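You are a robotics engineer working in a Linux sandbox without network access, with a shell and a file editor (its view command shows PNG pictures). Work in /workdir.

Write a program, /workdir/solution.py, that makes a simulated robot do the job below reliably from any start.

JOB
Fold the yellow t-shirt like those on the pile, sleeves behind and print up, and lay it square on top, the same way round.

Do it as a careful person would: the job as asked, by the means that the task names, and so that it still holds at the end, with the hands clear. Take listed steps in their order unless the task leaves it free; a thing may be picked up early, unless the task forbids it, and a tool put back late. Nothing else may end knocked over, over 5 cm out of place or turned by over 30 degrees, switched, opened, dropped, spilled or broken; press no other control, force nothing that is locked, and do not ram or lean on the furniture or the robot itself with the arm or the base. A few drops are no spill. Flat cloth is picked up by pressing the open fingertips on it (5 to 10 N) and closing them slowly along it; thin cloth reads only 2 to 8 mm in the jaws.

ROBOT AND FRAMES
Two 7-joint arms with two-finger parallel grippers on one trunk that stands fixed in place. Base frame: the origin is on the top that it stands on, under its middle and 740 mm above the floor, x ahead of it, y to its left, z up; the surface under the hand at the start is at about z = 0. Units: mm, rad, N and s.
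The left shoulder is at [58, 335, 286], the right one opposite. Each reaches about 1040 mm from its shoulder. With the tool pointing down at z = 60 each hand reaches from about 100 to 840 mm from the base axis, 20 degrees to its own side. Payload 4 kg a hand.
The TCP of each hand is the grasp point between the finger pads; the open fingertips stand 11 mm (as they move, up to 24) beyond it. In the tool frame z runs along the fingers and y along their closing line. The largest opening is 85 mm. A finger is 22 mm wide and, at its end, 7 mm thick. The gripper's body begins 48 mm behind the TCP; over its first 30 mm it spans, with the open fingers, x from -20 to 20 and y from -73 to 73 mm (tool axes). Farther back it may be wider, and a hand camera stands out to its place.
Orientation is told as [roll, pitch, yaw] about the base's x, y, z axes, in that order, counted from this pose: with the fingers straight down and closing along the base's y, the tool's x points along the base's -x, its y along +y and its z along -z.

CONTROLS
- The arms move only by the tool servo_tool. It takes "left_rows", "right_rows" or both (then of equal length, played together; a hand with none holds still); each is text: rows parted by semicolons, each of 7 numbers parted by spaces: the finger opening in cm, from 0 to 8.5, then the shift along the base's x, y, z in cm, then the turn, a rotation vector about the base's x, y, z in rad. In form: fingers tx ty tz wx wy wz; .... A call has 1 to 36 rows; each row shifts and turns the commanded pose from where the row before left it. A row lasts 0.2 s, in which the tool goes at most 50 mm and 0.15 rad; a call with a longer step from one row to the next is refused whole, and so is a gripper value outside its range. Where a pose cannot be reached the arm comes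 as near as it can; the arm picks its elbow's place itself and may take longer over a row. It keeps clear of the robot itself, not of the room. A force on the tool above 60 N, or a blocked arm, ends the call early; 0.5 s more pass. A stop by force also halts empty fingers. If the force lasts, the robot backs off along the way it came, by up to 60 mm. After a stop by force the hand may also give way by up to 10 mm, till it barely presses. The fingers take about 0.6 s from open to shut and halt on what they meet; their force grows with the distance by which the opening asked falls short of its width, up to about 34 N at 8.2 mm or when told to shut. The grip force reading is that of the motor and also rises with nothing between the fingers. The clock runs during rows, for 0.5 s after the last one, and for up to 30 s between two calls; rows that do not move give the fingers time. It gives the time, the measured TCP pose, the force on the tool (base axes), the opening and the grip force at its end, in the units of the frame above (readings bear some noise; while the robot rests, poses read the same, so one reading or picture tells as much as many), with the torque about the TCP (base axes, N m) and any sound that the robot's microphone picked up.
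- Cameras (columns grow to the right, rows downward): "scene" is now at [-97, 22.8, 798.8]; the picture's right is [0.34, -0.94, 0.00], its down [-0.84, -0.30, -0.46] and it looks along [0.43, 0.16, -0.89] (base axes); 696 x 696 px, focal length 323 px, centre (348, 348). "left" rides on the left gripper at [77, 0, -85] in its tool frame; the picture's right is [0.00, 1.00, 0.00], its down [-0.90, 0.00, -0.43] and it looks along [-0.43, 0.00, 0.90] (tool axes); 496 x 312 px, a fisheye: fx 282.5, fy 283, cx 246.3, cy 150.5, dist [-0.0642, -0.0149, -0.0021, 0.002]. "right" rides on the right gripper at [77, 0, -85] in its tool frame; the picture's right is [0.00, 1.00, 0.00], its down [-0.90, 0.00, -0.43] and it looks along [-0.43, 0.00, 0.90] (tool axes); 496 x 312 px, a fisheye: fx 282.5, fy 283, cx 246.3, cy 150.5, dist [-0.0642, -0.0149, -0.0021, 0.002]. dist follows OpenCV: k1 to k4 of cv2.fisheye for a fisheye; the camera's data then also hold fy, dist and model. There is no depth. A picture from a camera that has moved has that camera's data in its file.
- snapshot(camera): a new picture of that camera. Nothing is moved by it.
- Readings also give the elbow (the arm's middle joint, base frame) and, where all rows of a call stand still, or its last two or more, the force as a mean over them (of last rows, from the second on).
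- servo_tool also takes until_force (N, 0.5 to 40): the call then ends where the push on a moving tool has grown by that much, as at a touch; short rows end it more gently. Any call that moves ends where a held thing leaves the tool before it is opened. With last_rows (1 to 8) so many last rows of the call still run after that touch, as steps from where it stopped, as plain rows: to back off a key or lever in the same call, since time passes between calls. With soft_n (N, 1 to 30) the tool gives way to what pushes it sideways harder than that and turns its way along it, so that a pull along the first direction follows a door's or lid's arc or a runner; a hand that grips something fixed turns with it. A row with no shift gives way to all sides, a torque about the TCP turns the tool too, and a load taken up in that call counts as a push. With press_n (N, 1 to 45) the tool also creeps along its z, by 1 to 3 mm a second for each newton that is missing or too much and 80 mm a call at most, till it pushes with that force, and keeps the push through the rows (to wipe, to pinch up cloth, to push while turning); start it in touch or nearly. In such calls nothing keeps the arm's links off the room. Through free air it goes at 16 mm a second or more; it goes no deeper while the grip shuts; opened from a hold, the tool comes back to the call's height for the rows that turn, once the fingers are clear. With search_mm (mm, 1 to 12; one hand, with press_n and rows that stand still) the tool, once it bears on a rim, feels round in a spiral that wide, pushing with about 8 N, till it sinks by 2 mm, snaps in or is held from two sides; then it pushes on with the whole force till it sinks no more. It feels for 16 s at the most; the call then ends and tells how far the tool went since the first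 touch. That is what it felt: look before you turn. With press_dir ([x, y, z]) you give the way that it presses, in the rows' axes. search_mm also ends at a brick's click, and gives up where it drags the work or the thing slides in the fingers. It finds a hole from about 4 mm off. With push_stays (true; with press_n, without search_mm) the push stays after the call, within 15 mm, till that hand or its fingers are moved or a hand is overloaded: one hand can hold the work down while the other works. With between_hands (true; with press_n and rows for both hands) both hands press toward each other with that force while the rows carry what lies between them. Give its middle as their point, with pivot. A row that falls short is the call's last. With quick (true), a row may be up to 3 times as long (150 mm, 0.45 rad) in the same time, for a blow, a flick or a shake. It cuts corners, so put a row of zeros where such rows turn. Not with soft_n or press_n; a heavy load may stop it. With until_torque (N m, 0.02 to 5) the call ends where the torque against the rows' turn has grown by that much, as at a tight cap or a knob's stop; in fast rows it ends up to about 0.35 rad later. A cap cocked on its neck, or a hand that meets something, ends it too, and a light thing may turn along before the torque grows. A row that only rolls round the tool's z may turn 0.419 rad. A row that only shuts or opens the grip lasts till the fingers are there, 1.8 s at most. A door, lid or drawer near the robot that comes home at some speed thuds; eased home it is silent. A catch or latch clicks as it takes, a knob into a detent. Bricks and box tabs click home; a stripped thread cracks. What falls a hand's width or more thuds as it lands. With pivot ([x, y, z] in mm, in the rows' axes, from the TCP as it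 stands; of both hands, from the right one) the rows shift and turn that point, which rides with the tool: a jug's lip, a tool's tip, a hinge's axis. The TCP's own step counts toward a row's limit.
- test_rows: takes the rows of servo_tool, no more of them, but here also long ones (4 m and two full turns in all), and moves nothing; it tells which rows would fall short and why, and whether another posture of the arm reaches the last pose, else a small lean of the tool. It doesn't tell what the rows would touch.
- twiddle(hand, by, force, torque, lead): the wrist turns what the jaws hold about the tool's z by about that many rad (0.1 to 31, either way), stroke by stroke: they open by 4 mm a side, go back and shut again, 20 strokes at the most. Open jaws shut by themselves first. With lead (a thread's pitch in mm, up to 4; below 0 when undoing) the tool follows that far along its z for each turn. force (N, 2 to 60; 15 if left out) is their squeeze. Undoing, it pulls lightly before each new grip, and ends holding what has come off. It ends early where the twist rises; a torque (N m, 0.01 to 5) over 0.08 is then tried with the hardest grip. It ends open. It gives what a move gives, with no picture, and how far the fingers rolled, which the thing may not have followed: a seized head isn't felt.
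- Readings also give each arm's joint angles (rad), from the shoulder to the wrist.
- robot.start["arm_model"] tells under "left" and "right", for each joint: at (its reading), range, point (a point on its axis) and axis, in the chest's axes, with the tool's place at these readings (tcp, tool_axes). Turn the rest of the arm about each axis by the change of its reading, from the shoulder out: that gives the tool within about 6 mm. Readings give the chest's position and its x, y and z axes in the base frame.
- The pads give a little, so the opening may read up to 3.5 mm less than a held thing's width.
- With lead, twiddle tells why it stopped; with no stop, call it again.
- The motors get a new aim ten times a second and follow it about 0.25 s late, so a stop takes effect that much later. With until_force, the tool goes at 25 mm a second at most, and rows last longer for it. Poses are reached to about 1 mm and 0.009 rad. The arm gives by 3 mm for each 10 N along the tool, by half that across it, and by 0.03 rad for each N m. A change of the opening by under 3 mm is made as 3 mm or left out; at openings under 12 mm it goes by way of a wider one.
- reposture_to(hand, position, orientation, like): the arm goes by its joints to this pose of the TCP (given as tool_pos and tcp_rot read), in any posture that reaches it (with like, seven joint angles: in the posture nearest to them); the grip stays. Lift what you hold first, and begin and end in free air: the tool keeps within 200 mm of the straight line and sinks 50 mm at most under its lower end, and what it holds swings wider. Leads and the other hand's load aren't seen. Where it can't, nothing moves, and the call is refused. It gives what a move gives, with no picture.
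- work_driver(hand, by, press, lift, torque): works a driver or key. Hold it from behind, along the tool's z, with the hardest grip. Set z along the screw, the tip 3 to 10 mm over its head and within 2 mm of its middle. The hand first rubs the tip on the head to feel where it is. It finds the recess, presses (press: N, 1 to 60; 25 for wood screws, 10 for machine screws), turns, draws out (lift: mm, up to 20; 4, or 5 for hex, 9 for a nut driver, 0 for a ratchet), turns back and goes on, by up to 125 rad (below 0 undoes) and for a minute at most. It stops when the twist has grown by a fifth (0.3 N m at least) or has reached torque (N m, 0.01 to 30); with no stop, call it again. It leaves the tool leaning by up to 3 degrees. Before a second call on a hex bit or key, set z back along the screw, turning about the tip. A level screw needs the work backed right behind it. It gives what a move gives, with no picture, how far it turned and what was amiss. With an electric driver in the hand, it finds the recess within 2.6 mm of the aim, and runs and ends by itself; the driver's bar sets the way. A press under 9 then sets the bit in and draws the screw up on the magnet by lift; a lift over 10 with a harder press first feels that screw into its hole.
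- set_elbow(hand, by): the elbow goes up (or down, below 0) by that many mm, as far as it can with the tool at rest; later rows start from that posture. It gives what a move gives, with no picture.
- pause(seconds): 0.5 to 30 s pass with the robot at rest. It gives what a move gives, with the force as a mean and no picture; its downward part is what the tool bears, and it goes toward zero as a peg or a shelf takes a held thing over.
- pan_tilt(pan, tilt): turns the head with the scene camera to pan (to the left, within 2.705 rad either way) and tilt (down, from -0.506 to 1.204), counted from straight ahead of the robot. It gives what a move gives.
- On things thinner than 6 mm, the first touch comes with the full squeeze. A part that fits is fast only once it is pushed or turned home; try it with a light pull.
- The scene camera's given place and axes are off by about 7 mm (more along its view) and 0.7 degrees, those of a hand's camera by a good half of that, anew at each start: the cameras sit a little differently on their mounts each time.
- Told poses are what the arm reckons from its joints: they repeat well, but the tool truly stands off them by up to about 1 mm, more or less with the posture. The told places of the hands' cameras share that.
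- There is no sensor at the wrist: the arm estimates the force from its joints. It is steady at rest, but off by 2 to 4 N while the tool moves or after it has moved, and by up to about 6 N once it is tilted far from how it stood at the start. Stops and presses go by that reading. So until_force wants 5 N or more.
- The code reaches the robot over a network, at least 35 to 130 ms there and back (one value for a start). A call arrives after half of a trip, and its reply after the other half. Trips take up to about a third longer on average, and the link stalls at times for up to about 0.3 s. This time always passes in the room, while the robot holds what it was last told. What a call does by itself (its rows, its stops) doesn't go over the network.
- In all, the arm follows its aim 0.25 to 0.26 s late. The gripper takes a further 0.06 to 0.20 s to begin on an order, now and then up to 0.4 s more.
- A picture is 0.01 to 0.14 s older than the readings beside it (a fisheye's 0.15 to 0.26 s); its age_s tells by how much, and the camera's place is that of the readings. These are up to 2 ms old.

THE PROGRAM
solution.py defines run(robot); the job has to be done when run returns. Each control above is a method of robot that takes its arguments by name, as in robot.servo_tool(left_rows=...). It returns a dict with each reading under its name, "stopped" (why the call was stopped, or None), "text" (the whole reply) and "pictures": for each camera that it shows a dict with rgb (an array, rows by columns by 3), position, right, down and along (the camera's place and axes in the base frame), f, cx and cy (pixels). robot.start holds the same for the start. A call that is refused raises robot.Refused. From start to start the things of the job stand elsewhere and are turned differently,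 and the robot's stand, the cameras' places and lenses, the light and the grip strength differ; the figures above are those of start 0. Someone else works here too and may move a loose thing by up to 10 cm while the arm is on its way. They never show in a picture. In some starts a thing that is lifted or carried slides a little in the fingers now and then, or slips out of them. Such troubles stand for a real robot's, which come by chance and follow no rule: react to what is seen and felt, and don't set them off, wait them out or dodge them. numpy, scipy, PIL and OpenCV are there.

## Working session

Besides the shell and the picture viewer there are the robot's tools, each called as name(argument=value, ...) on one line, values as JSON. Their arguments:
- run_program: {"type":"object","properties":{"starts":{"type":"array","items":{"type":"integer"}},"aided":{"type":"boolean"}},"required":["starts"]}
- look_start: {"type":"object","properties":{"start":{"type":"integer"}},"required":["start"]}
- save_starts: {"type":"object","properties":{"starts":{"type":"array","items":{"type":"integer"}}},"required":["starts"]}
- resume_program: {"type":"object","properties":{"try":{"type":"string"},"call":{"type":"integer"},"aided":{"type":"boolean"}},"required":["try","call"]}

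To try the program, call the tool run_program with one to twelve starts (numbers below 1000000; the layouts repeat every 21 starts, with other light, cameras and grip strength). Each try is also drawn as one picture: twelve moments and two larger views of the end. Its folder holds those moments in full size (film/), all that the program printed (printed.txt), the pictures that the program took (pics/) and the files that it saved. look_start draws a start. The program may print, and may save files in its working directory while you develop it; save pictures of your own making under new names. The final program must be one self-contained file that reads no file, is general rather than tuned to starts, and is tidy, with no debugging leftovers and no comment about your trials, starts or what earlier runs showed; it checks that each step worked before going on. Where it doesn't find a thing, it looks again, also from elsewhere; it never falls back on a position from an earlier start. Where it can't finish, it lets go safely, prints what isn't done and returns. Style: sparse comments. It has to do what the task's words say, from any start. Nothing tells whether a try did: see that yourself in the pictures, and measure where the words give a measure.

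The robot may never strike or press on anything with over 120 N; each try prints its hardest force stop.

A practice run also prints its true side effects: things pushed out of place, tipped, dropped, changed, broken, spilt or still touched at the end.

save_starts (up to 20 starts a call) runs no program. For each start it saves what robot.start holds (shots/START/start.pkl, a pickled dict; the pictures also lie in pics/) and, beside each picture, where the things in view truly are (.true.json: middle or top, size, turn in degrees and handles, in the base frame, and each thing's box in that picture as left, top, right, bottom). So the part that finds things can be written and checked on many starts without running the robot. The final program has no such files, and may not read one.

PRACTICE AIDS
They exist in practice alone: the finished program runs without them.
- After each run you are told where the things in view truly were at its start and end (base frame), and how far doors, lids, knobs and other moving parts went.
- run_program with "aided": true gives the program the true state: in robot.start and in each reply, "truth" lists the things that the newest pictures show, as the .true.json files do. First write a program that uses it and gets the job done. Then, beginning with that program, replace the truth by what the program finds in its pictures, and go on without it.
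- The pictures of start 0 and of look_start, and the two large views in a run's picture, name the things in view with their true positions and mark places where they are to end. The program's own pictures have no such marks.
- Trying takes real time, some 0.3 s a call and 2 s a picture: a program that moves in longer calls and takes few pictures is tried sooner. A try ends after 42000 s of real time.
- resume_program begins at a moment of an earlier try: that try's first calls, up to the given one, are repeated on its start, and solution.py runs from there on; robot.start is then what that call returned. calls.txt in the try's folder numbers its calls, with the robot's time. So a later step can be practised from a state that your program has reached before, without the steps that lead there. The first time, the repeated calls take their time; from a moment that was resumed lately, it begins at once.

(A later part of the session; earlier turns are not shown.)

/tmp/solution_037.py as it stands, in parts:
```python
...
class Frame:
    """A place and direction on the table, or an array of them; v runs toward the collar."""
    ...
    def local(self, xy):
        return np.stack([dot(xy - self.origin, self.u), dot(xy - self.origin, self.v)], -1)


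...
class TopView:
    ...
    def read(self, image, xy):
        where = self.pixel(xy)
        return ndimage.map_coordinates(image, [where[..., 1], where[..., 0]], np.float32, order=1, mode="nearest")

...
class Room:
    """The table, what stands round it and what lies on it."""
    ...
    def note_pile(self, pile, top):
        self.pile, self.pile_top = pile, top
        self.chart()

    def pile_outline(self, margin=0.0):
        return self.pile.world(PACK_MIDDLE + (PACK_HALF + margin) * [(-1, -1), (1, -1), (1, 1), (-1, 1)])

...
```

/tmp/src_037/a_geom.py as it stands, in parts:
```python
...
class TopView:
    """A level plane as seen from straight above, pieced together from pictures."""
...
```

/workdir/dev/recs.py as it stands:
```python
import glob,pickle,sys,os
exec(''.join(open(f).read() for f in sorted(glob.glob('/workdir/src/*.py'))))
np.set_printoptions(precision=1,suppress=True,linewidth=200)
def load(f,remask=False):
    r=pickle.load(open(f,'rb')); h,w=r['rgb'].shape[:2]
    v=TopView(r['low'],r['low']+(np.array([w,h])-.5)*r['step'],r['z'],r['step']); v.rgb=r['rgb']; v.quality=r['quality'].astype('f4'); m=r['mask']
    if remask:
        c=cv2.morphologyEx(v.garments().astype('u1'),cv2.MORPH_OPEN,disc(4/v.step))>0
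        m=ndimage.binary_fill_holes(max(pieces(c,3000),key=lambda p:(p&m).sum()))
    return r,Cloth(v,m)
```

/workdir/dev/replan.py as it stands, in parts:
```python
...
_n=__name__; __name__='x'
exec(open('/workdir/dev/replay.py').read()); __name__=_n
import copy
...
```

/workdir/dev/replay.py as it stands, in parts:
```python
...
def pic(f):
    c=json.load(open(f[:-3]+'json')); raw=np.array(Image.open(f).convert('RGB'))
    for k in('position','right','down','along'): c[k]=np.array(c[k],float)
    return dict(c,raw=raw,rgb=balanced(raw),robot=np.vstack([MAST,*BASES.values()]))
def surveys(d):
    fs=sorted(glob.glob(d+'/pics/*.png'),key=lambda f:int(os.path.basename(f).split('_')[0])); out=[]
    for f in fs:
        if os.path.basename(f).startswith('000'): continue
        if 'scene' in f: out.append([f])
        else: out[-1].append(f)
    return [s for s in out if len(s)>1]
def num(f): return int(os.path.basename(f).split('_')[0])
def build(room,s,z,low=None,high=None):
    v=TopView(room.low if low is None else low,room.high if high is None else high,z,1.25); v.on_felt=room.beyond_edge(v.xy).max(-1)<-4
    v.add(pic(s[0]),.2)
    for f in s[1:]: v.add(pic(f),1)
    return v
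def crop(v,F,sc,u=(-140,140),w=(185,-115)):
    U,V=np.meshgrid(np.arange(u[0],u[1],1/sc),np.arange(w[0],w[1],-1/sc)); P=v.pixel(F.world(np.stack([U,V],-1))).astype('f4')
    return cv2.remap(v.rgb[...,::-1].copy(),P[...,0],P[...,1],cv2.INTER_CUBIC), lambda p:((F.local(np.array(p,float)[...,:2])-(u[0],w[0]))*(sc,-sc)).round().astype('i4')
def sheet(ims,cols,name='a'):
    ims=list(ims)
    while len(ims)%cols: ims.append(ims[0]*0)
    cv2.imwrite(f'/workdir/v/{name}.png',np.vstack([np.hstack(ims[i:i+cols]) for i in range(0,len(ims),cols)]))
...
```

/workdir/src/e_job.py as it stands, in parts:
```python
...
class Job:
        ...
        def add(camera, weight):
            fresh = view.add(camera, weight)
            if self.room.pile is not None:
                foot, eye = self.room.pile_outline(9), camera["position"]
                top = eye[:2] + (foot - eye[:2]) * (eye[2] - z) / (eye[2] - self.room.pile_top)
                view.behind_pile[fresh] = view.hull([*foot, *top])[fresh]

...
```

```bash
cd /workdir && cat dev/replay.py
```

```text
# rebuilds the surveys of a final-build try from its pics/
exec(open('/workdir/dev/recs.py').read())
import json
from PIL import Image
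def pic(f):
    c=json.load(open(f[:-3]+'json')); raw=np.array(Image.open(f).convert('RGB'))
    for k in('position','right','down','along'): c[k]=np.array(c[k],float)
    return dict(c,raw=raw,rgb=balanced(raw),robot=np.vstack([MAST,*BASES.values()]))
def surveys(d):
    fs=sorted(glob.glob(d+'/pics/*.png'),key=lambda f:int(os.path.basename(f).split('_')[0])); out=[]
    for f in fs:
        if os.path.basename(f).startswith('000'): continue
        if 'scene' in f: out.append([f])
        else: out[-1].append(f)
    return [s for s in out if len(s)>1]
def num(f): return int(os.path.basename(f).split('_')[0])
def build(room,s,z,low=None,high=None):
    v=TopView(room.low if low is None else low,room.high if high is None else high,z,1.25); v.on_felt=room.beyond_edge(v.xy).max(-1)<-4
    v.add(pic(s[0]),.2)
    for f in s[1:]: v.add(pic(f),1)
    return v
def crop(v,F,sc,u=(-140,140),w=(185,-115)):
    U,V=np.meshgrid(np.arange(u[0],u[1],1/sc),np.arange(w[0],w[1],-1/sc)); P=v.pixel(F.world(np.stack([U,V],-1))).astype('f4')
    return cv2.remap(v.rgb[...,::-1].copy(),P[...,0],P[...,1],cv2.INTER_CUBIC), lambda p:((F.local(np.array(p,float)[...,:2])-(u[0],w[0]))*(sc,-sc)).round().astype('i4')
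def sheet(ims,cols,name='a'):
    ims=list(ims)
    while len(ims)%cols: ims.append(ims[0]*0)
    cv2.imwrite(f'/workdir/v/{name}.png',np.vstack([np.hstack(ims[i:i+cols]) for i in range(0,len(ims),cols)]))
def lays(d):
    """(room, [(before survey, packet survey, fault survey)])"""
    cache=d+'/lays.pk'
    S=surveys(d); first=sorted(glob.glob(d+'/pics/*_scene.png'),key=num)[:2]; room=Room([pic(f) for f in first])
    if os.path.exists(cache): return room,S,pickle.load(open(cache,'rb'))
    v=build(room,S[0],42); pile=find_packs(v)[0][1]; room.note_pile(pile,42); out=[]; on=[]
    for i,s in enumerate(S):
        t=TopView(room.low,room.high,10,4); t.add(pic(s[0])); loose=(t.yellow()&(room.pile_gap(t.xy)>60)&(room.beyond_edge(t.xy).max(-1)<-10)).sum()*16
        on.append(loose<5000 and i>2)
        if on[-1] and not on[-2]: out.append(i)
    pickle.dump((pile.origin,pile.angle,out,on),open(cache,'wb')); return room,S,(pile.origin,pile.angle,out,on)
def terms(room,before,view):
    pile=room.pile; packs=[p for p in find_packs(view) if norm(p[1].origin-pile.origin)<120]
    if not packs: return None
    _,rough,pw=packs[0]; neck=find_neck(view,Frame(rough.origin,pile.angle)); own=Frame(rough.origin,heading(neck-rough.origin))
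    rim=Cloth(view,view.footprint(own.origin)).rim; bp=own.local(rim[before.read(before.distance(before.footprint(pile.origin)),rim)>6])
    return dict(poke=(np.abs(bp-(0,22))-(88,118)).max(initial=0)/16,rim=room.pile_gap(rim).max()/22,pu=pile.local(own.origin)[0]/16,pv=(pile.local(own.origin)[1]-6)/25,
      nu=pile.local(neck)[0]/22,nv=(pile.local(neck)[1]-130)/22,ang=wrap(own.angle-pile.angle)/.17,pw=(96-pw)/13),rim,neck,own
if __name__=='__main__':
    sc=float(sys.argv[1]); ims=[]; last=sys.argv[3]=='last'
    for a in sys.argv[3+last:]:
      for d in sorted(glob.glob(f'/workdir/runs/{a}')):
        room,S,(o,ang,L,on)=lays(d)
        for i in L[-1:] if last else L:
            before=build(room,S[i-1],42,o-280,o+280); room.note_pile([p for p in find_packs(before) if norm(p[1].origin-o)<160][0][1],42)
            for j in [len(S)-1] if last else [i]:
                v=build(room,S[j],62,o-280,o+280); r=terms(room,before,v); im,px=crop(v,room.pile,sc)
                cv2.polylines(im,[px(room.pile_outline())],True,(255,255,255),1); name=f"{d.split('start')[1]}/{num(S[j][0])}"
                if r:
                    t,rim,neck,own=r; cv2.polylines(im,[px(rim)],True,(0,0,255),1); cv2.circle(im,tuple(px(neck).tolist()),3,(255,255,255),-1)
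                    k=max(t,key=lambda k:abs(t[k]) if k not in('pw','rim','poke') else t[k]); print(name,' '.join(f'{a} {b:.2f}' for a,b in t.items())); name+=f' {k} {t[k]:.2f}'
                cv2.putText(im,name,(3,14),0,.5,(255,255,255),1); ims.append(im)
    sheet(ims,int(sys.argv[2]))
```

```bash
cd /workdir && cat > dev/true37.py <<'E'
import sys; sys.path.insert(0,'/workdir'); from solution import *
T={
1037:([73,-551,55],[[166,-540,49],[149,-628,45],[91,-585,53],[105,-528,59]],[178,-590,43],[79,-557],-105),
1038:([241,-138,54],[[344,-124,47],[316,-203,46],[256,-195,51],[294,-90,58]],[355,-160,43],[255,-142],-107),
1039:([249,-264,54],[[329,-229,46],[314,-332,49],[306,-297,56],[278,-203,58]],[363,-273,45],[261,-273],-96),
1040:([209,-85,54],[[270,-21,46],[288,-126,43],[254,-87,45],[268,-102,62]],[335,-87,44],[221,-80],-90),
1042:([250,-133,54],[[345,-119,47],[321,-194,52],[294,-148,55],[307,-159,58]],[359,-166,43],[264,-134],-105),
1043:([311,371,53],[[205,343,46],[242,445,46],[253,359,47],[290,415,55]],[200,409,43],[296,380],75),
1044:([295,527,55],[[194,487,43],[212,564,53],[245,561,57],[255,534,51]],[187,530,43],[287,518],87),
1045:([149,-145,56],[[223,-134,44],[241,-171,46],[193,-170,58],[197,-147,60]],[268,-131,43],[177,-149],-88),
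1046:([308,409,54],[[242,352,50],[215,440,49],[242,396,52],[257,384,50]],[202,372,43],[286,404],106),
1047:([313,404,54],[[217,395,51],[232,429,55],[268,468,55],[271,372,66]],[198,403,44],[293,411],90),
1048:([229,-519,53],[[309,-509,53],[266,-608,48],[249,-586,56],[272,-492,52]],[336,-577,43],[242,-519],-117)}
if __name__=='__main__':
  for k,(m,c,n,p,a) in T.items():
    F=Frame(p,np.radians(a+90)); L=lambda x:F.local(np.array(x,float)[...,:2]).round().astype(int).tolist()
    print(k,'mid',L(m),'corners',L(c),[x[2] for x in c],'neck',L(n),n[2])
E
python3 dev/true37.py
cat > /tmp/m3.py <<'E'
__name__='y'
exec(open('/workdir/dev/replay.py').read())
exec(open(f'/workdir/dev/true{int(sys.argv[1])}.py').read().split('\n',1)[1].split('if __name')[0])
ims=[]
for s,(m,c,n,p,a) in T.items():
    if len(sys.argv)>4 and str(s) not in sys.argv[4:]: continue
    d=f'/workdir/runs/{sys.argv[1]}_start{s}'; S=surveys(d); room=Room([pic(f) for f in sorted(glob.glob(d+'/pics/*_scene.png'),key=num)[:2]])
    F=Frame(p,np.radians(a+90)); F=Frame(F(0,-36),F.angle); room.note_pile(F,42)
    v=build(room,S[-1],58,F.origin-280,F.origin+280); im,px=crop(v,F,float(sys.argv[2])); cv2.polylines(im,[px(room.pile_outline())],True,(255,255,255),1)
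    cv2.putText(im,f'{s}',(3,14),0,.5,(255,255,255),1); ims.append(im)
sheet(ims,int(sys.argv[3]))
E
python3 /tmp/m3.py 037 1.5 4
```

```text
1037 mid [4, -7] corners [[39, 80], [-50, 86], [-24, 19], [35, 18]] [49, 45, 53, 59] neck [-6, 104] 43
1038 mid [0, -15] corners [[43, 80], [-40, 76], [-50, 16], [61, 22]] [47, 46, 51, 58] neck [12, 101] 43
1039 mid [8, -13] corners [[51, 63], [-53, 59], [-19, 47], [71, 10]] [46, 49, 56, 58] neck [11, 101] 45
1040 mid [-5, -12] corners [[59, 49], [-46, 67], [-7, 33], [-22, 47]] [46, 43, 45, 62] neck [-7, 114] 44
1042 mid [-3, -14] corners [[35, 74], [-43, 71], [-6, 33], [-13, 48]] [47, 52, 55, 58] neck [-6, 100] 43
1043 mid [5, -17] corners [[59, 78], [-49, 69], [31, 36], [-32, 15]] [46, 46, 47, 55] neck [-3, 100] 43
1044 mid [-9, -8] corners [[36, 91], [-42, 77], [-41, 44], [-14, 33]] [43, 53, 57, 51] neck [-7, 100] 43
1045 mid [5, -28] corners [[13, 46], [-24, 63], [-22, 15], [1, 20]] [44, 46, 58, 60] neck [15, 92] 43
1046 mid [1, -23] corners [[38, 57], [-54, 58], [-4, 45], [11, 33]] [50, 49, 52, 50] neck [8, 90] 43
1047 mid [7, -20] corners [[16, 76], [-18, 61], [-57, 25], [39, 22]] [51, 55, 55, 66] neck [8, 95] 44
1048 mid [-6, -12] corners [[39, 55], [-68, 62], [-57, 37], [38, 14]] [53, 48, 56, 52] neck [-9, 110] 43
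```

View /workdir/v/a.png

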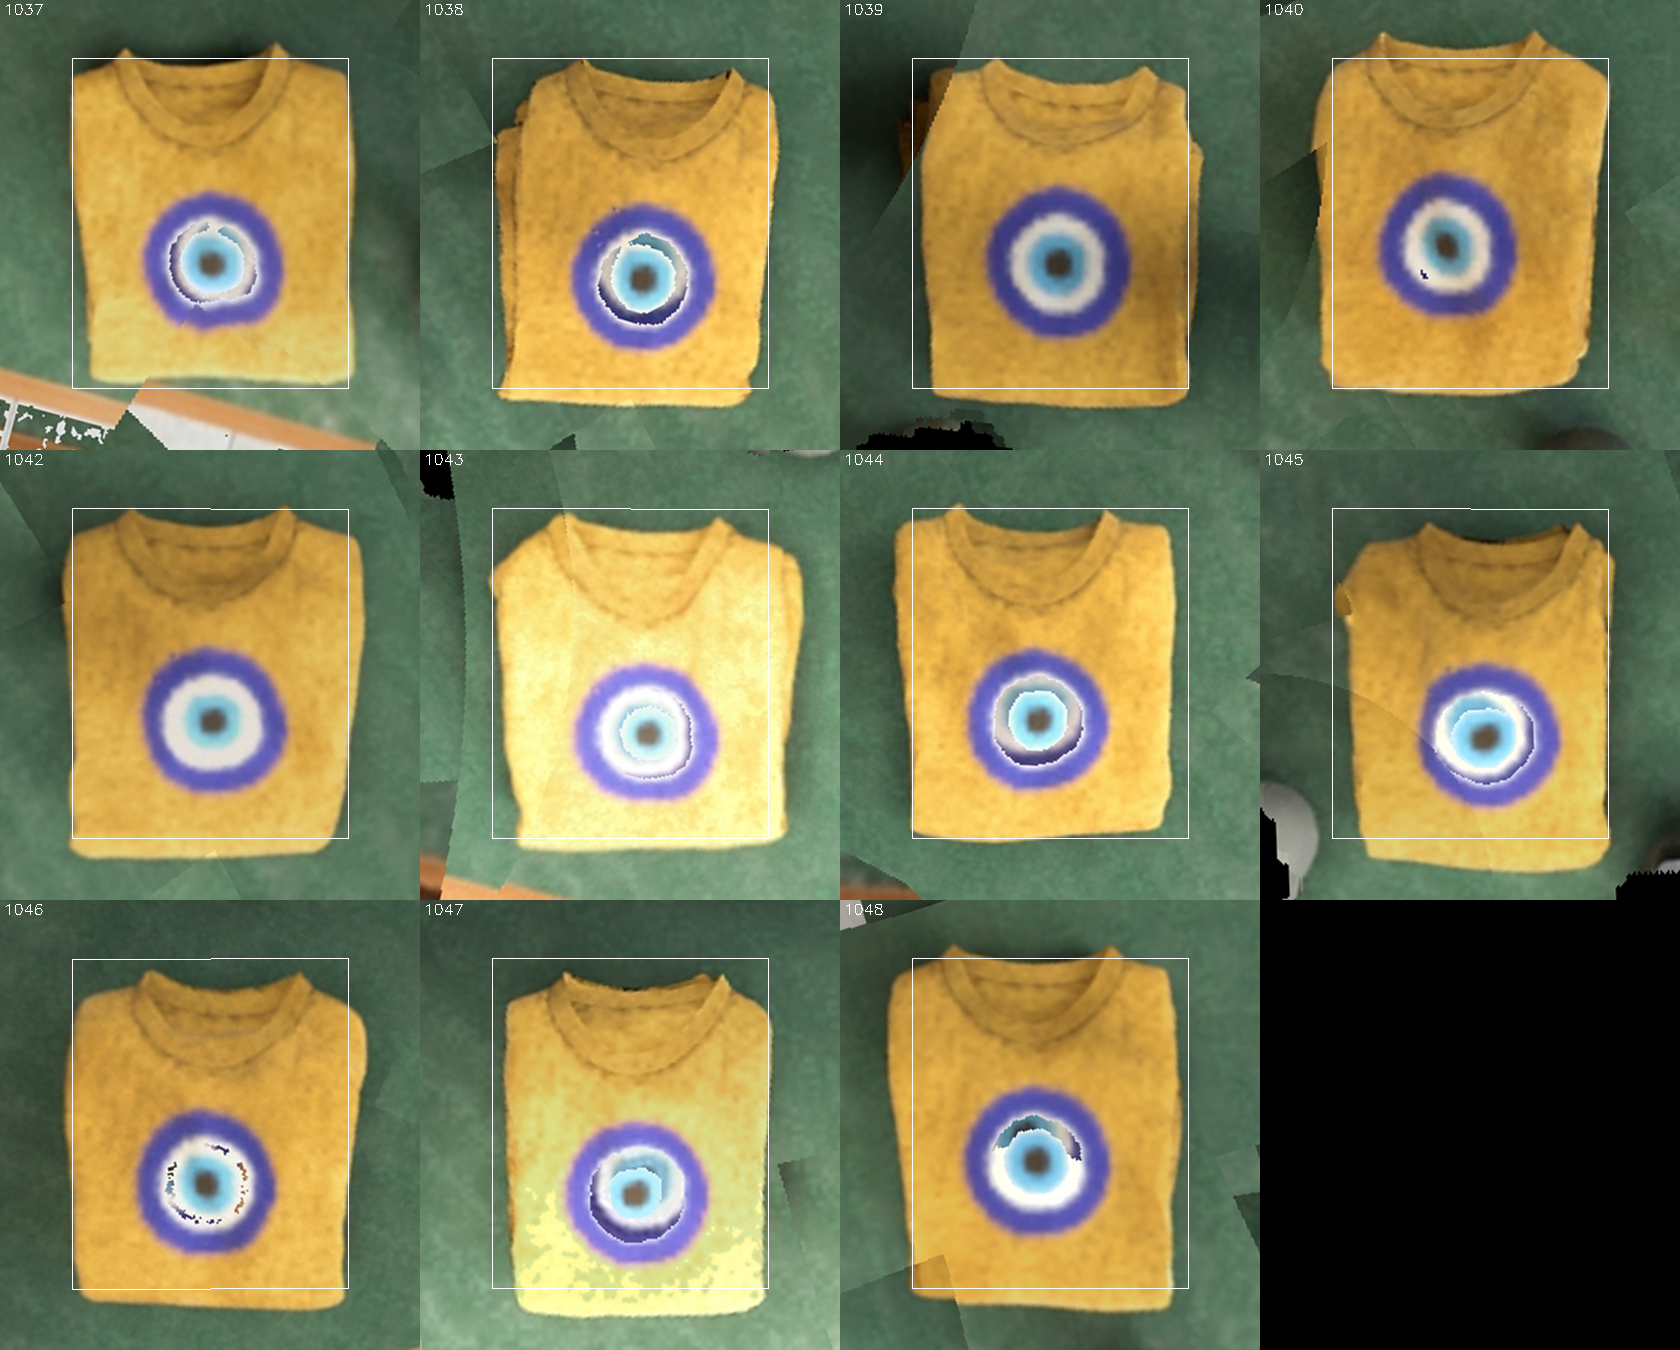

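```bash
cd /workdir && python3 dev/true31.py; timeout 500 python3 dev/replay.py 1.2 5 '037_start103[89]' '037_start104*'
```

```text
1012 mid [2, -4] corners [[33, 73], [-23, 85], [6, 61], [61, 34]] [53, 49, 68, 59] neck [0, 100] 43
1013 mid [-9, -15] corners [[23, 72], [-56, 75], [-50, 42], [-1, 2]] [47, 48, 59, 66] neck [1, 100] 43
1014 mid [0, -20] corners [[51, 65], [-67, 61], [-37, 26], [40, 19]] [46, 49, 54, 59] neck [-4, 94] 43
1015 mid [5, -3] corners [[55, 95], [-46, 96], [-21, 40], [71, 35]] [43, 46, 49, 57] neck [1, 104] 44
1016 mid [4, -3] corners [[33, 65], [-76, 88], [9, 33], [15, 10]] [57, 43, 57, 54] neck [8, 69] 50
1017 mid [11, -20] corners [[59, 71], [-29, 75], [3, 6], [50, 15]] [47, 49, 47, 51] neck [15, 93] 43
1018 mid [3, -20] corners [[25, 74], [-31, 67], [9, 34], [6, 25]] [52, 45, 55, 65] neck [2, 97] 43
1019 mid [2, -15] corners [[45, 77], [-29, 60], [-12, 34], [59, 25]] [46, 47, 50, 56] neck [14, 105] 43
1020 mid [7, -18] corners [[34, 74], [-31, 47], [-12, 18], [70, 12]] [52, 53, 48, 55] neck [3, 96] 43
1024 mid [6, -11] corners [[55, 78], [-34, 69], [-1, 64], [14, 55]] [45, 50, 55, 65] neck [7, 97] 43
1031 mid [1, -15] corners [[24, 48], [-24, 85], [9, 37], [46, 13]] [49, 47, 51, 56] neck [-16, 103] 43
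1032 mid [13, -20] corners [[92, 95], [-36, 51], [-37, 20], [27, 19]] [32, 49, 67, 46] neck [9, 92] 43
1038/178 poke 0.23 rim 0.26 pu 0.30 pv -0.05 nu 0.49 nv 0.00 ang 0.28 pw 0.57
1039/228 poke 0.53 rim 0.46 pu -1.15 pv -0.13 nu -0.14 nv -0.46 ang 0.76 pw 0.37
1039/494 poke 0.33 rim 0.30 pu 0.16 pv 0.33 nu 0.46 nv -0.05 ang 0.38 pw 0.18
1040/257 poke 1.15 rim 0.78 pu -0.61 pv 0.58 nu -0.35 nv 0.81 ang 0.10 pw 0.42
1041/833 poke 1.17 rim 0.90 pu -0.17 pv 0.13 nu -0.65 nv 0.40 ang -0.52 pw 0.27
1042/241 poke 1.10 rim 0.55 pu -0.37 pv 0.09 nu -0.54 nv 0.17 ang -0.28 pw 0.37
1043/368 poke 0.76 rim 0.46 pu 0.01 pv -0.26 nu -0.12 nv -0.01 ang -0.13 pw 0.65
1044/256 poke 0.52 rim 0.52 pu -0.46 pv 0.01 nu -0.32 nv 0.15 ang 0.02 pw 0.57
1045/218 poke 1.63 rim 0.62 pu -0.75 pv 0.30 nu -0.56 nv 0.42 ang -0.02 pw 0.38
1045/470 poke 1.54 rim 1.36 pu 0.27 pv 0.14 nu 1.05 nv 0.23 ang 0.87 pw 0.58
1045/611 poke 0.41 rim 0.75 pu 0.20 pv -0.30 nu 0.79 nv -0.51 ang 0.69 pw 0.26
1046/251 poke 1.11 rim 0.43 pu -0.47 pv -0.11 nu -0.13 nv 0.02 ang 0.22 pw 0.46
1047/244 poke 1.26 rim 0.64 pu 0.08 pv -0.25 nu 0.11 nv -0.21 ang 0.05 pw 0.65
1047/387 poke 1.54 rim 0.41 pu -0.45 pv 0.02 nu -0.62 nv 0.02 ang -0.31 pw 0.63
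1047/565 poke 0.14 rim 0.41 pu 0.20 pv -0.40 nu 0.08 nv -0.25 ang -0.07 pw 0.46
1048/207 poke 0.71 rim 0.86 pu -0.47 pv 0.11 nu -0.64 nv 0.26 ang -0.30 pw 0.25
```

View /workdir/v/a.png

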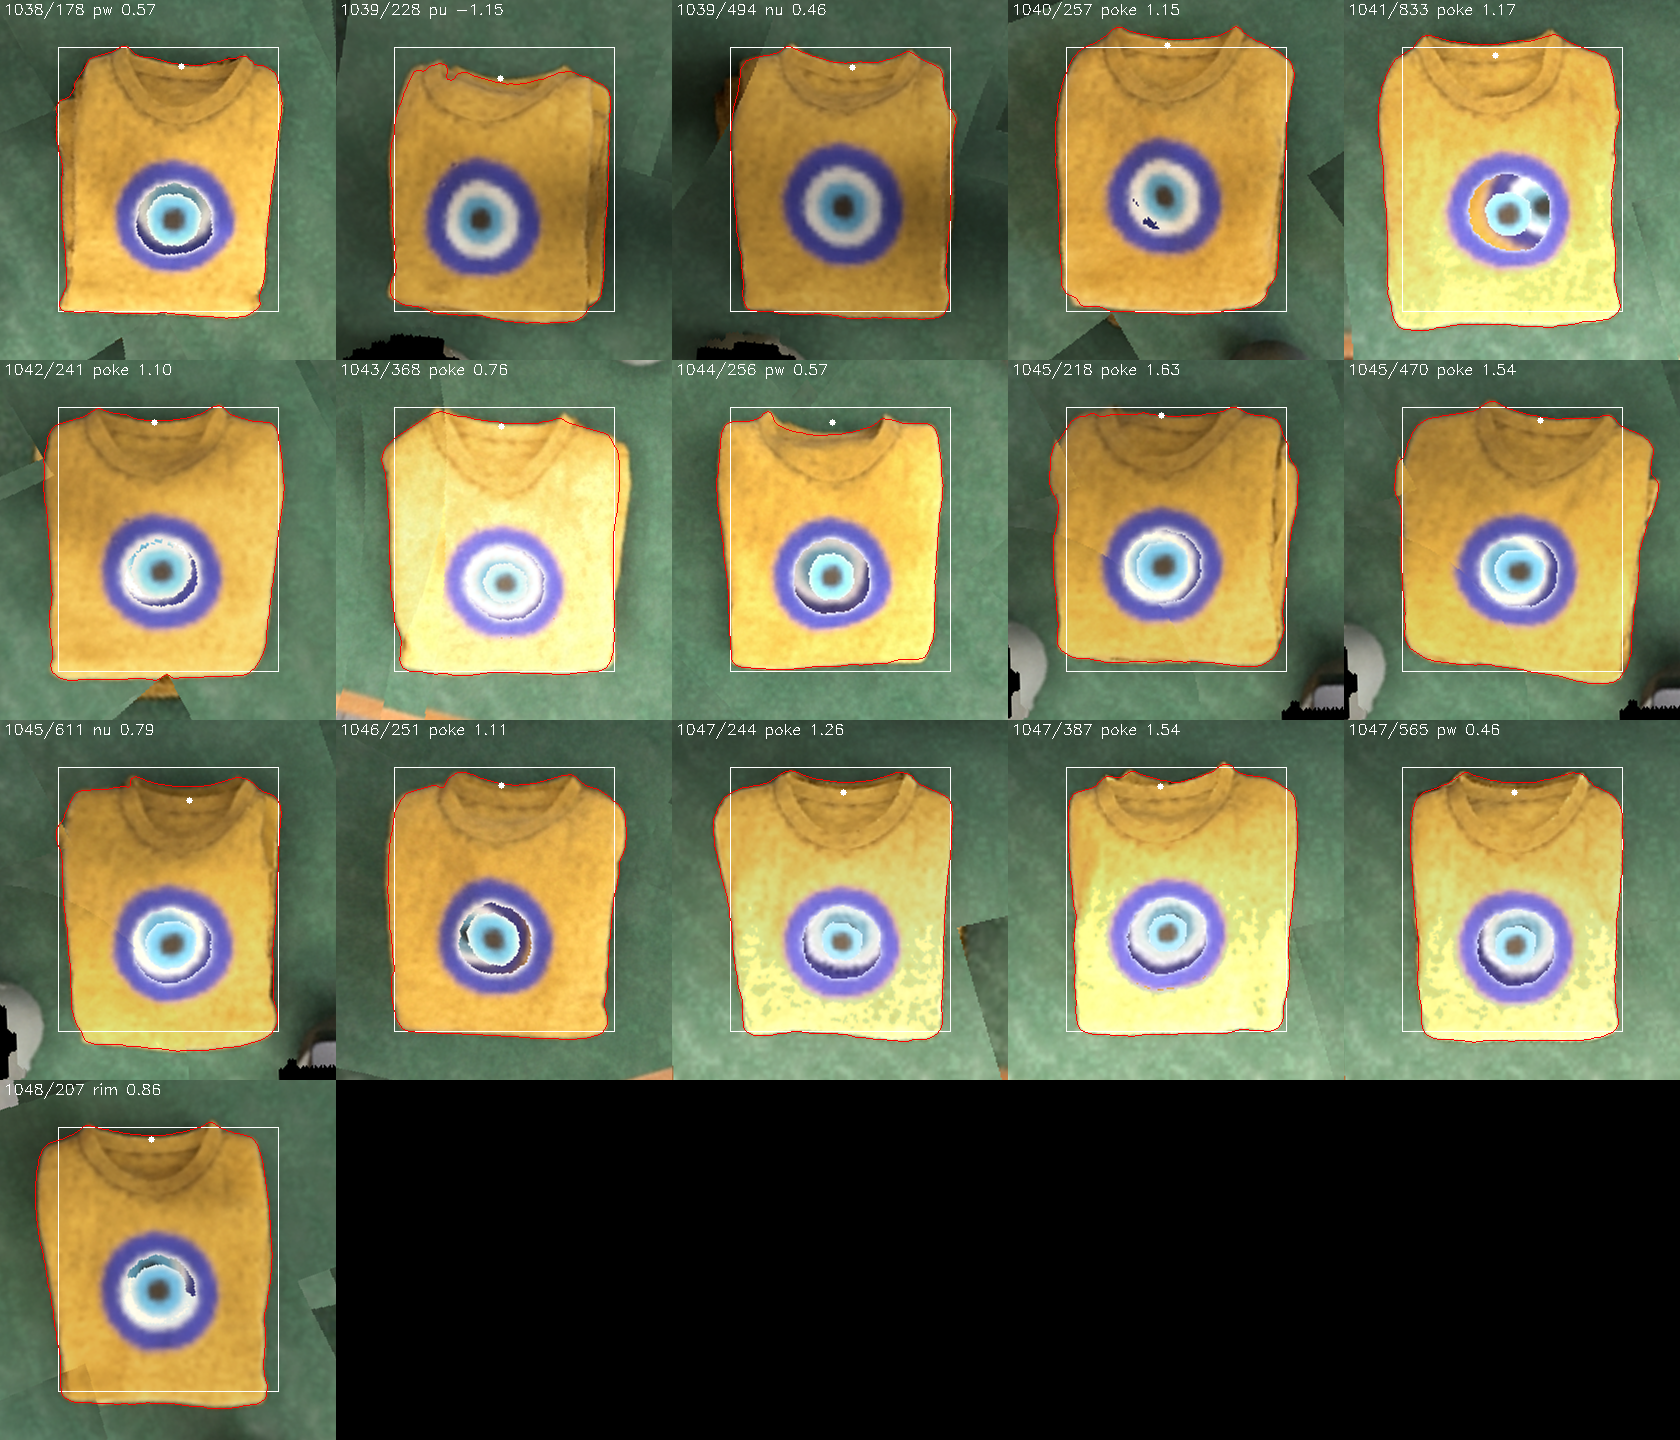

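View /workdir/runs/037_start1045/film.png

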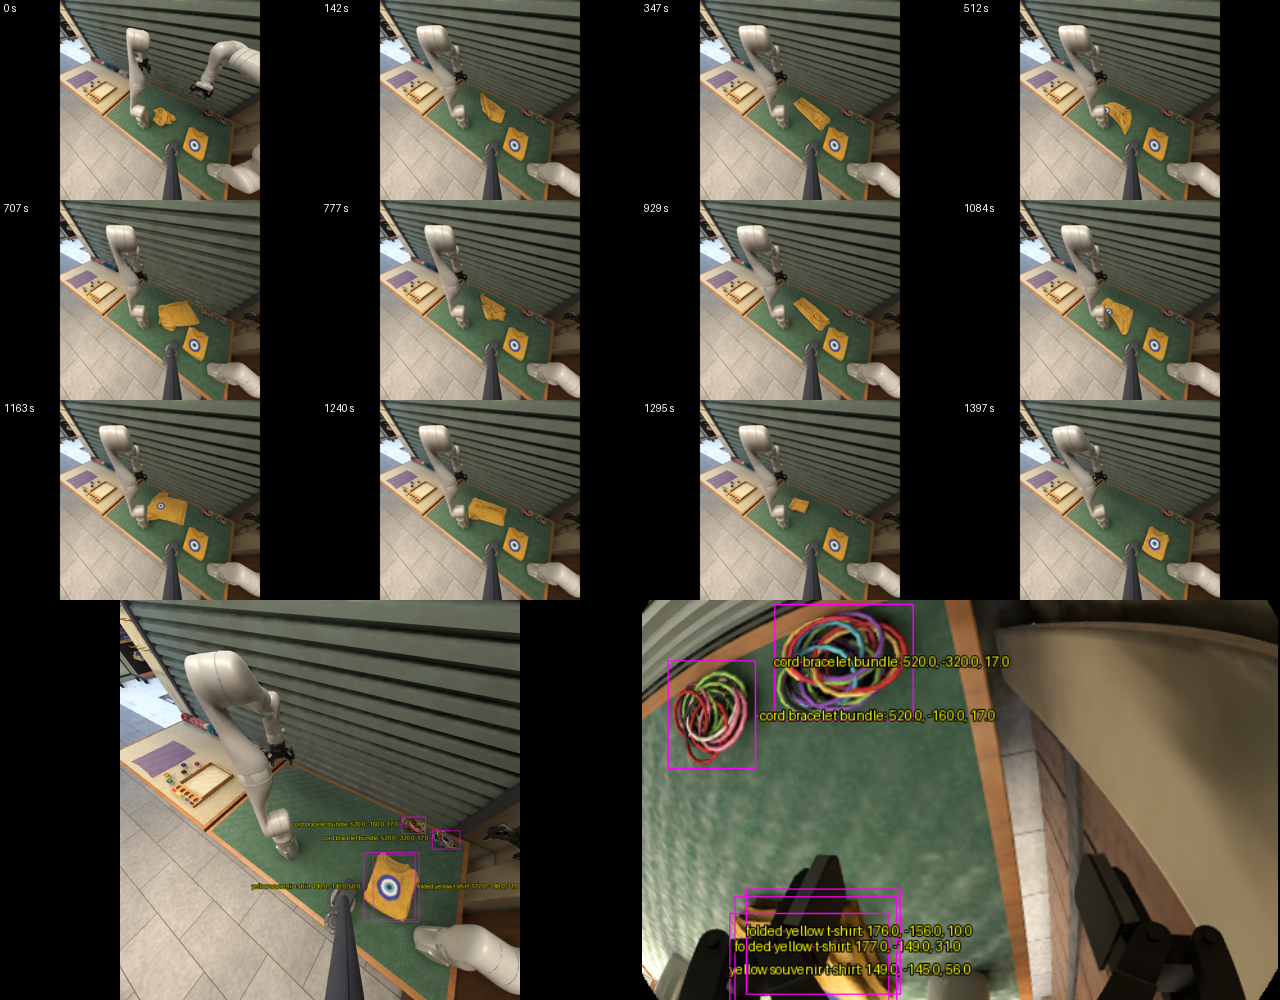

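View /workdir/runs/037_start1043/film.png

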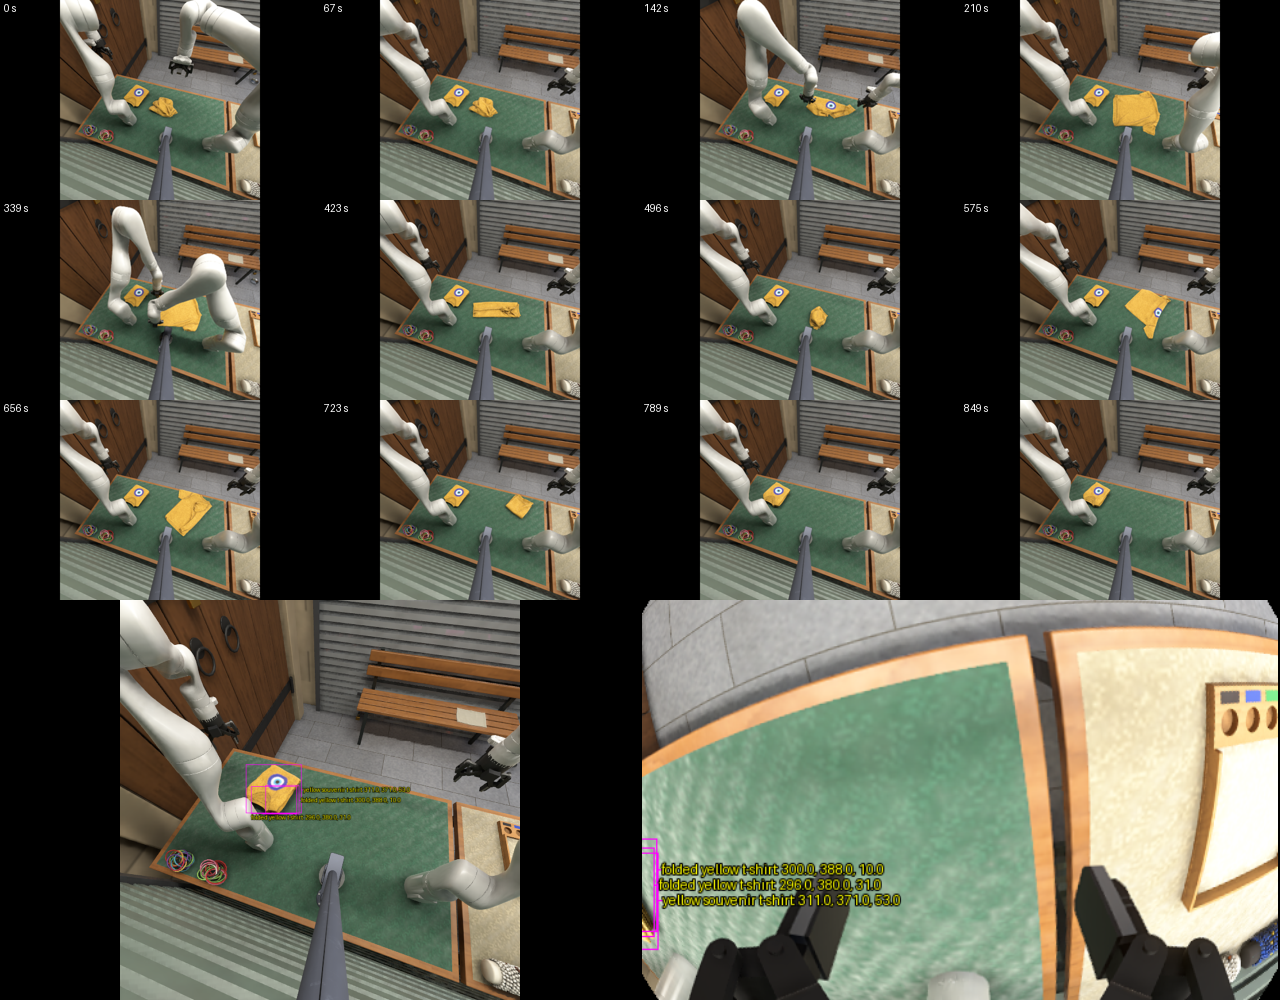

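```bash
cd /workdir && cat runs/037_start1041/printed.txt; ls runs/037_start1041/pics/*.png | wc -l; ls -la --time-style=full-iso runs/037_start1041/ ; ls -lat --time-style=full-iso runs/037_start1041/pics | head -12; for s in 1037 1038 1039 1040 1042 1043 1044 1045 1046 1047 1048; do ls -la --time-style=full-iso runs/037_start$s/film.png; done; free -m; df -h /workdir /tmp
```

```text
Trying again: the lower half did not fold straight
Trying again: a side did not fold straight
The shirt does not lie square on the pile; folding it anew.
Trying again: a side did not fold straight
222
total 216
drwxr-xr-x   4 agent agent  4096 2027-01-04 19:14:18.459155761 +0000 .
drwxr-xr-x 201 agent agent 12288 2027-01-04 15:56:24.910721793 +0000 ..
drwxr-xr-x   2 agent agent 69632 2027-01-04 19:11:51.959369716 +0000 .link
-rw-r--r--   1 agent agent   378 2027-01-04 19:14:18.463155761 +0000 lays.pk
drwxr-xr-x   2 agent agent 20480 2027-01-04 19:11:40.535426177 +0000 pics
-rw-r--r--   1 agent agent   197 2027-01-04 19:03:06.567131204 +0000 printed.txt
-rw-r--r--   1 agent agent 97422 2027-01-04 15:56:11.162279252 +0000 solution.py
total 110420
drwxr-xr-x 4 agent agent   4096 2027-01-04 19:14:18.459155761 +0000 ..
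drwxr-xr-x 2 agent agent  20480 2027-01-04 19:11:40.535426177 +0000 .
-rw-r--r-- 1 agent agent    269 1970-01-01 00:00:00.000000000 +0000 000_left.json
-rw-r--r-- 1 agent agent 222429 1970-01-01 00:00:00.000000000 +0000 000_left.png
-rw-r--r-- 1 agent agent    264 1970-01-01 00:00:00.000000000 +0000 000_right.json
-rw-r--r-- 1 agent agent 232302 1970-01-01 00:00:00.000000000 +0000 000_right.png
-rw-r--r-- 1 agent agent    194 1970-01-01 00:00:00.000000000 +0000 000_scene.json
-rw-r--r-- 1 agent agent 726152 1970-01-01 00:00:00.000000000 +0000 000_scene.png
-rw-r--r-- 1 agent agent    194 1970-01-01 00:00:00.000000000 +0000 004_scene.json
-rw-r--r-- 1 agent agent 733270 1970-01-01 00:00:00.000000000 +0000 004_scene.png
-rw-r--r-- 1 agent agent    276 1970-01-01 00:00:00.000000000 +0000 006_right.json
-rw-r--r-- 1 agent agent 1257757 1970-01-01 00:00:00.000000000 +0000 runs/037_start1037/film.png
-rw-r--r-- 1 agent agent 1260328 1970-01-01 00:00:00.000000000 +0000 runs/037_start1038/film.png
-rw-r--r-- 1 agent agent 1264158 1970-01-01 00:00:00.000000000 +0000 runs/037_start1039/film.png
-rw-r--r-- 1 agent agent 1209956 1970-01-01 00:00:00.000000000 +0000 runs/037_start1040/film.png
-rw-r--r-- 1 agent agent 1244467 1970-01-01 00:00:00.000000000 +0000 runs/037_start1042/film.png
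-rw-r--r-- 1 agent agent 1370062 1970-01-01 00:00:00.000000000 +0000 runs/037_start1043/film.png
-rw-r--r-- 1 agent agent 1341212 1970-01-01 00:00:00.000000000 +0000 runs/037_start1044/film.png
-rw-r--r-- 1 agent agent 1244719 1970-01-01 00:00:00.000000000 +0000 runs/037_start1045/film.png
-rw-r--r-- 1 agent agent 1303273 1970-01-01 00:00:00.000000000 +0000 runs/037_start1046/film.png
-rw-r--r-- 1 agent agent 1386262 1970-01-01 00:00:00.000000000 +0000 runs/037_start1047/film.png
-rw-r--r-- 1 agent agent 1218129 1970-01-01 00:00:00.000000000 +0000 runs/037_start1048/film.png
               total        used        free      shared  buff/cache   available
Mem:            3984         341        3382          13         506        3642
Swap:              0           0           0
Filesystem      Size  Used Avail Use% Mounted on
/dev/vda        252G  9.7G   72G  12% /
/dev/vda        252G  9.7G   72G  12% /
```

```bash
cd /workdir && cat > /tmp/m4.py <<'E'
__name__='y'
exec(open('/workdir/dev/replay.py').read())
d='/workdir/runs/'+sys.argv[1]; S=surveys(d); room=Room([pic(f) for f in sorted(glob.glob(d+'/pics/*_scene.png'),key=num)[:2]])
print(len(S),[num(s[0]) for s in S], room.low, room.high)
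ims=[]
for s in S[int(sys.argv[2]):int(sys.argv[3])]:
    v=TopView(room.low,room.high,4,4.5); v.add(pic(s[0]),.2)
    for f in s[1:]: v.add(pic(f),1)
    im=v.rgb[...,::-1].copy()
    if im.shape[0]>im.shape[1]: im=np.ascontiguousarray(im.transpose(1,0,2)[::-1,::-1])
    cv2.putText(im,str(num(s[0])),(3,14),0,.5,(255,255,255),2); ims.append(im)
sheet(ims,6)
E
python3 /tmp/m4.py 037_start1041 0 100; ls runs/037_start1041/pics | sort -n | tail -6
```

```text
64 [4, 70, 87, 105, 125, 147, 175, 197, 216, 237, 255, 274, 289, 300, 305, 319, 337, 353, 371, 389, 405, 425, 444, 464, 482, 501, 506, 523, 540, 557, 577, 595, 612, 629, 645, 660, 680, 697, 715, 733, 752, 772, 789, 801, 815, 819, 833, 864, 879, 899, 914, 930, 950, 966, 983, 999, 1017, 1034, 1051, 1068, 1073, 1093, 1109, 1128] [-248. -550.] [556. 762.]
1128_scene.json
1128_scene.png
1130_left.json
1130_left.png
1132_left.json
1132_left.png
```

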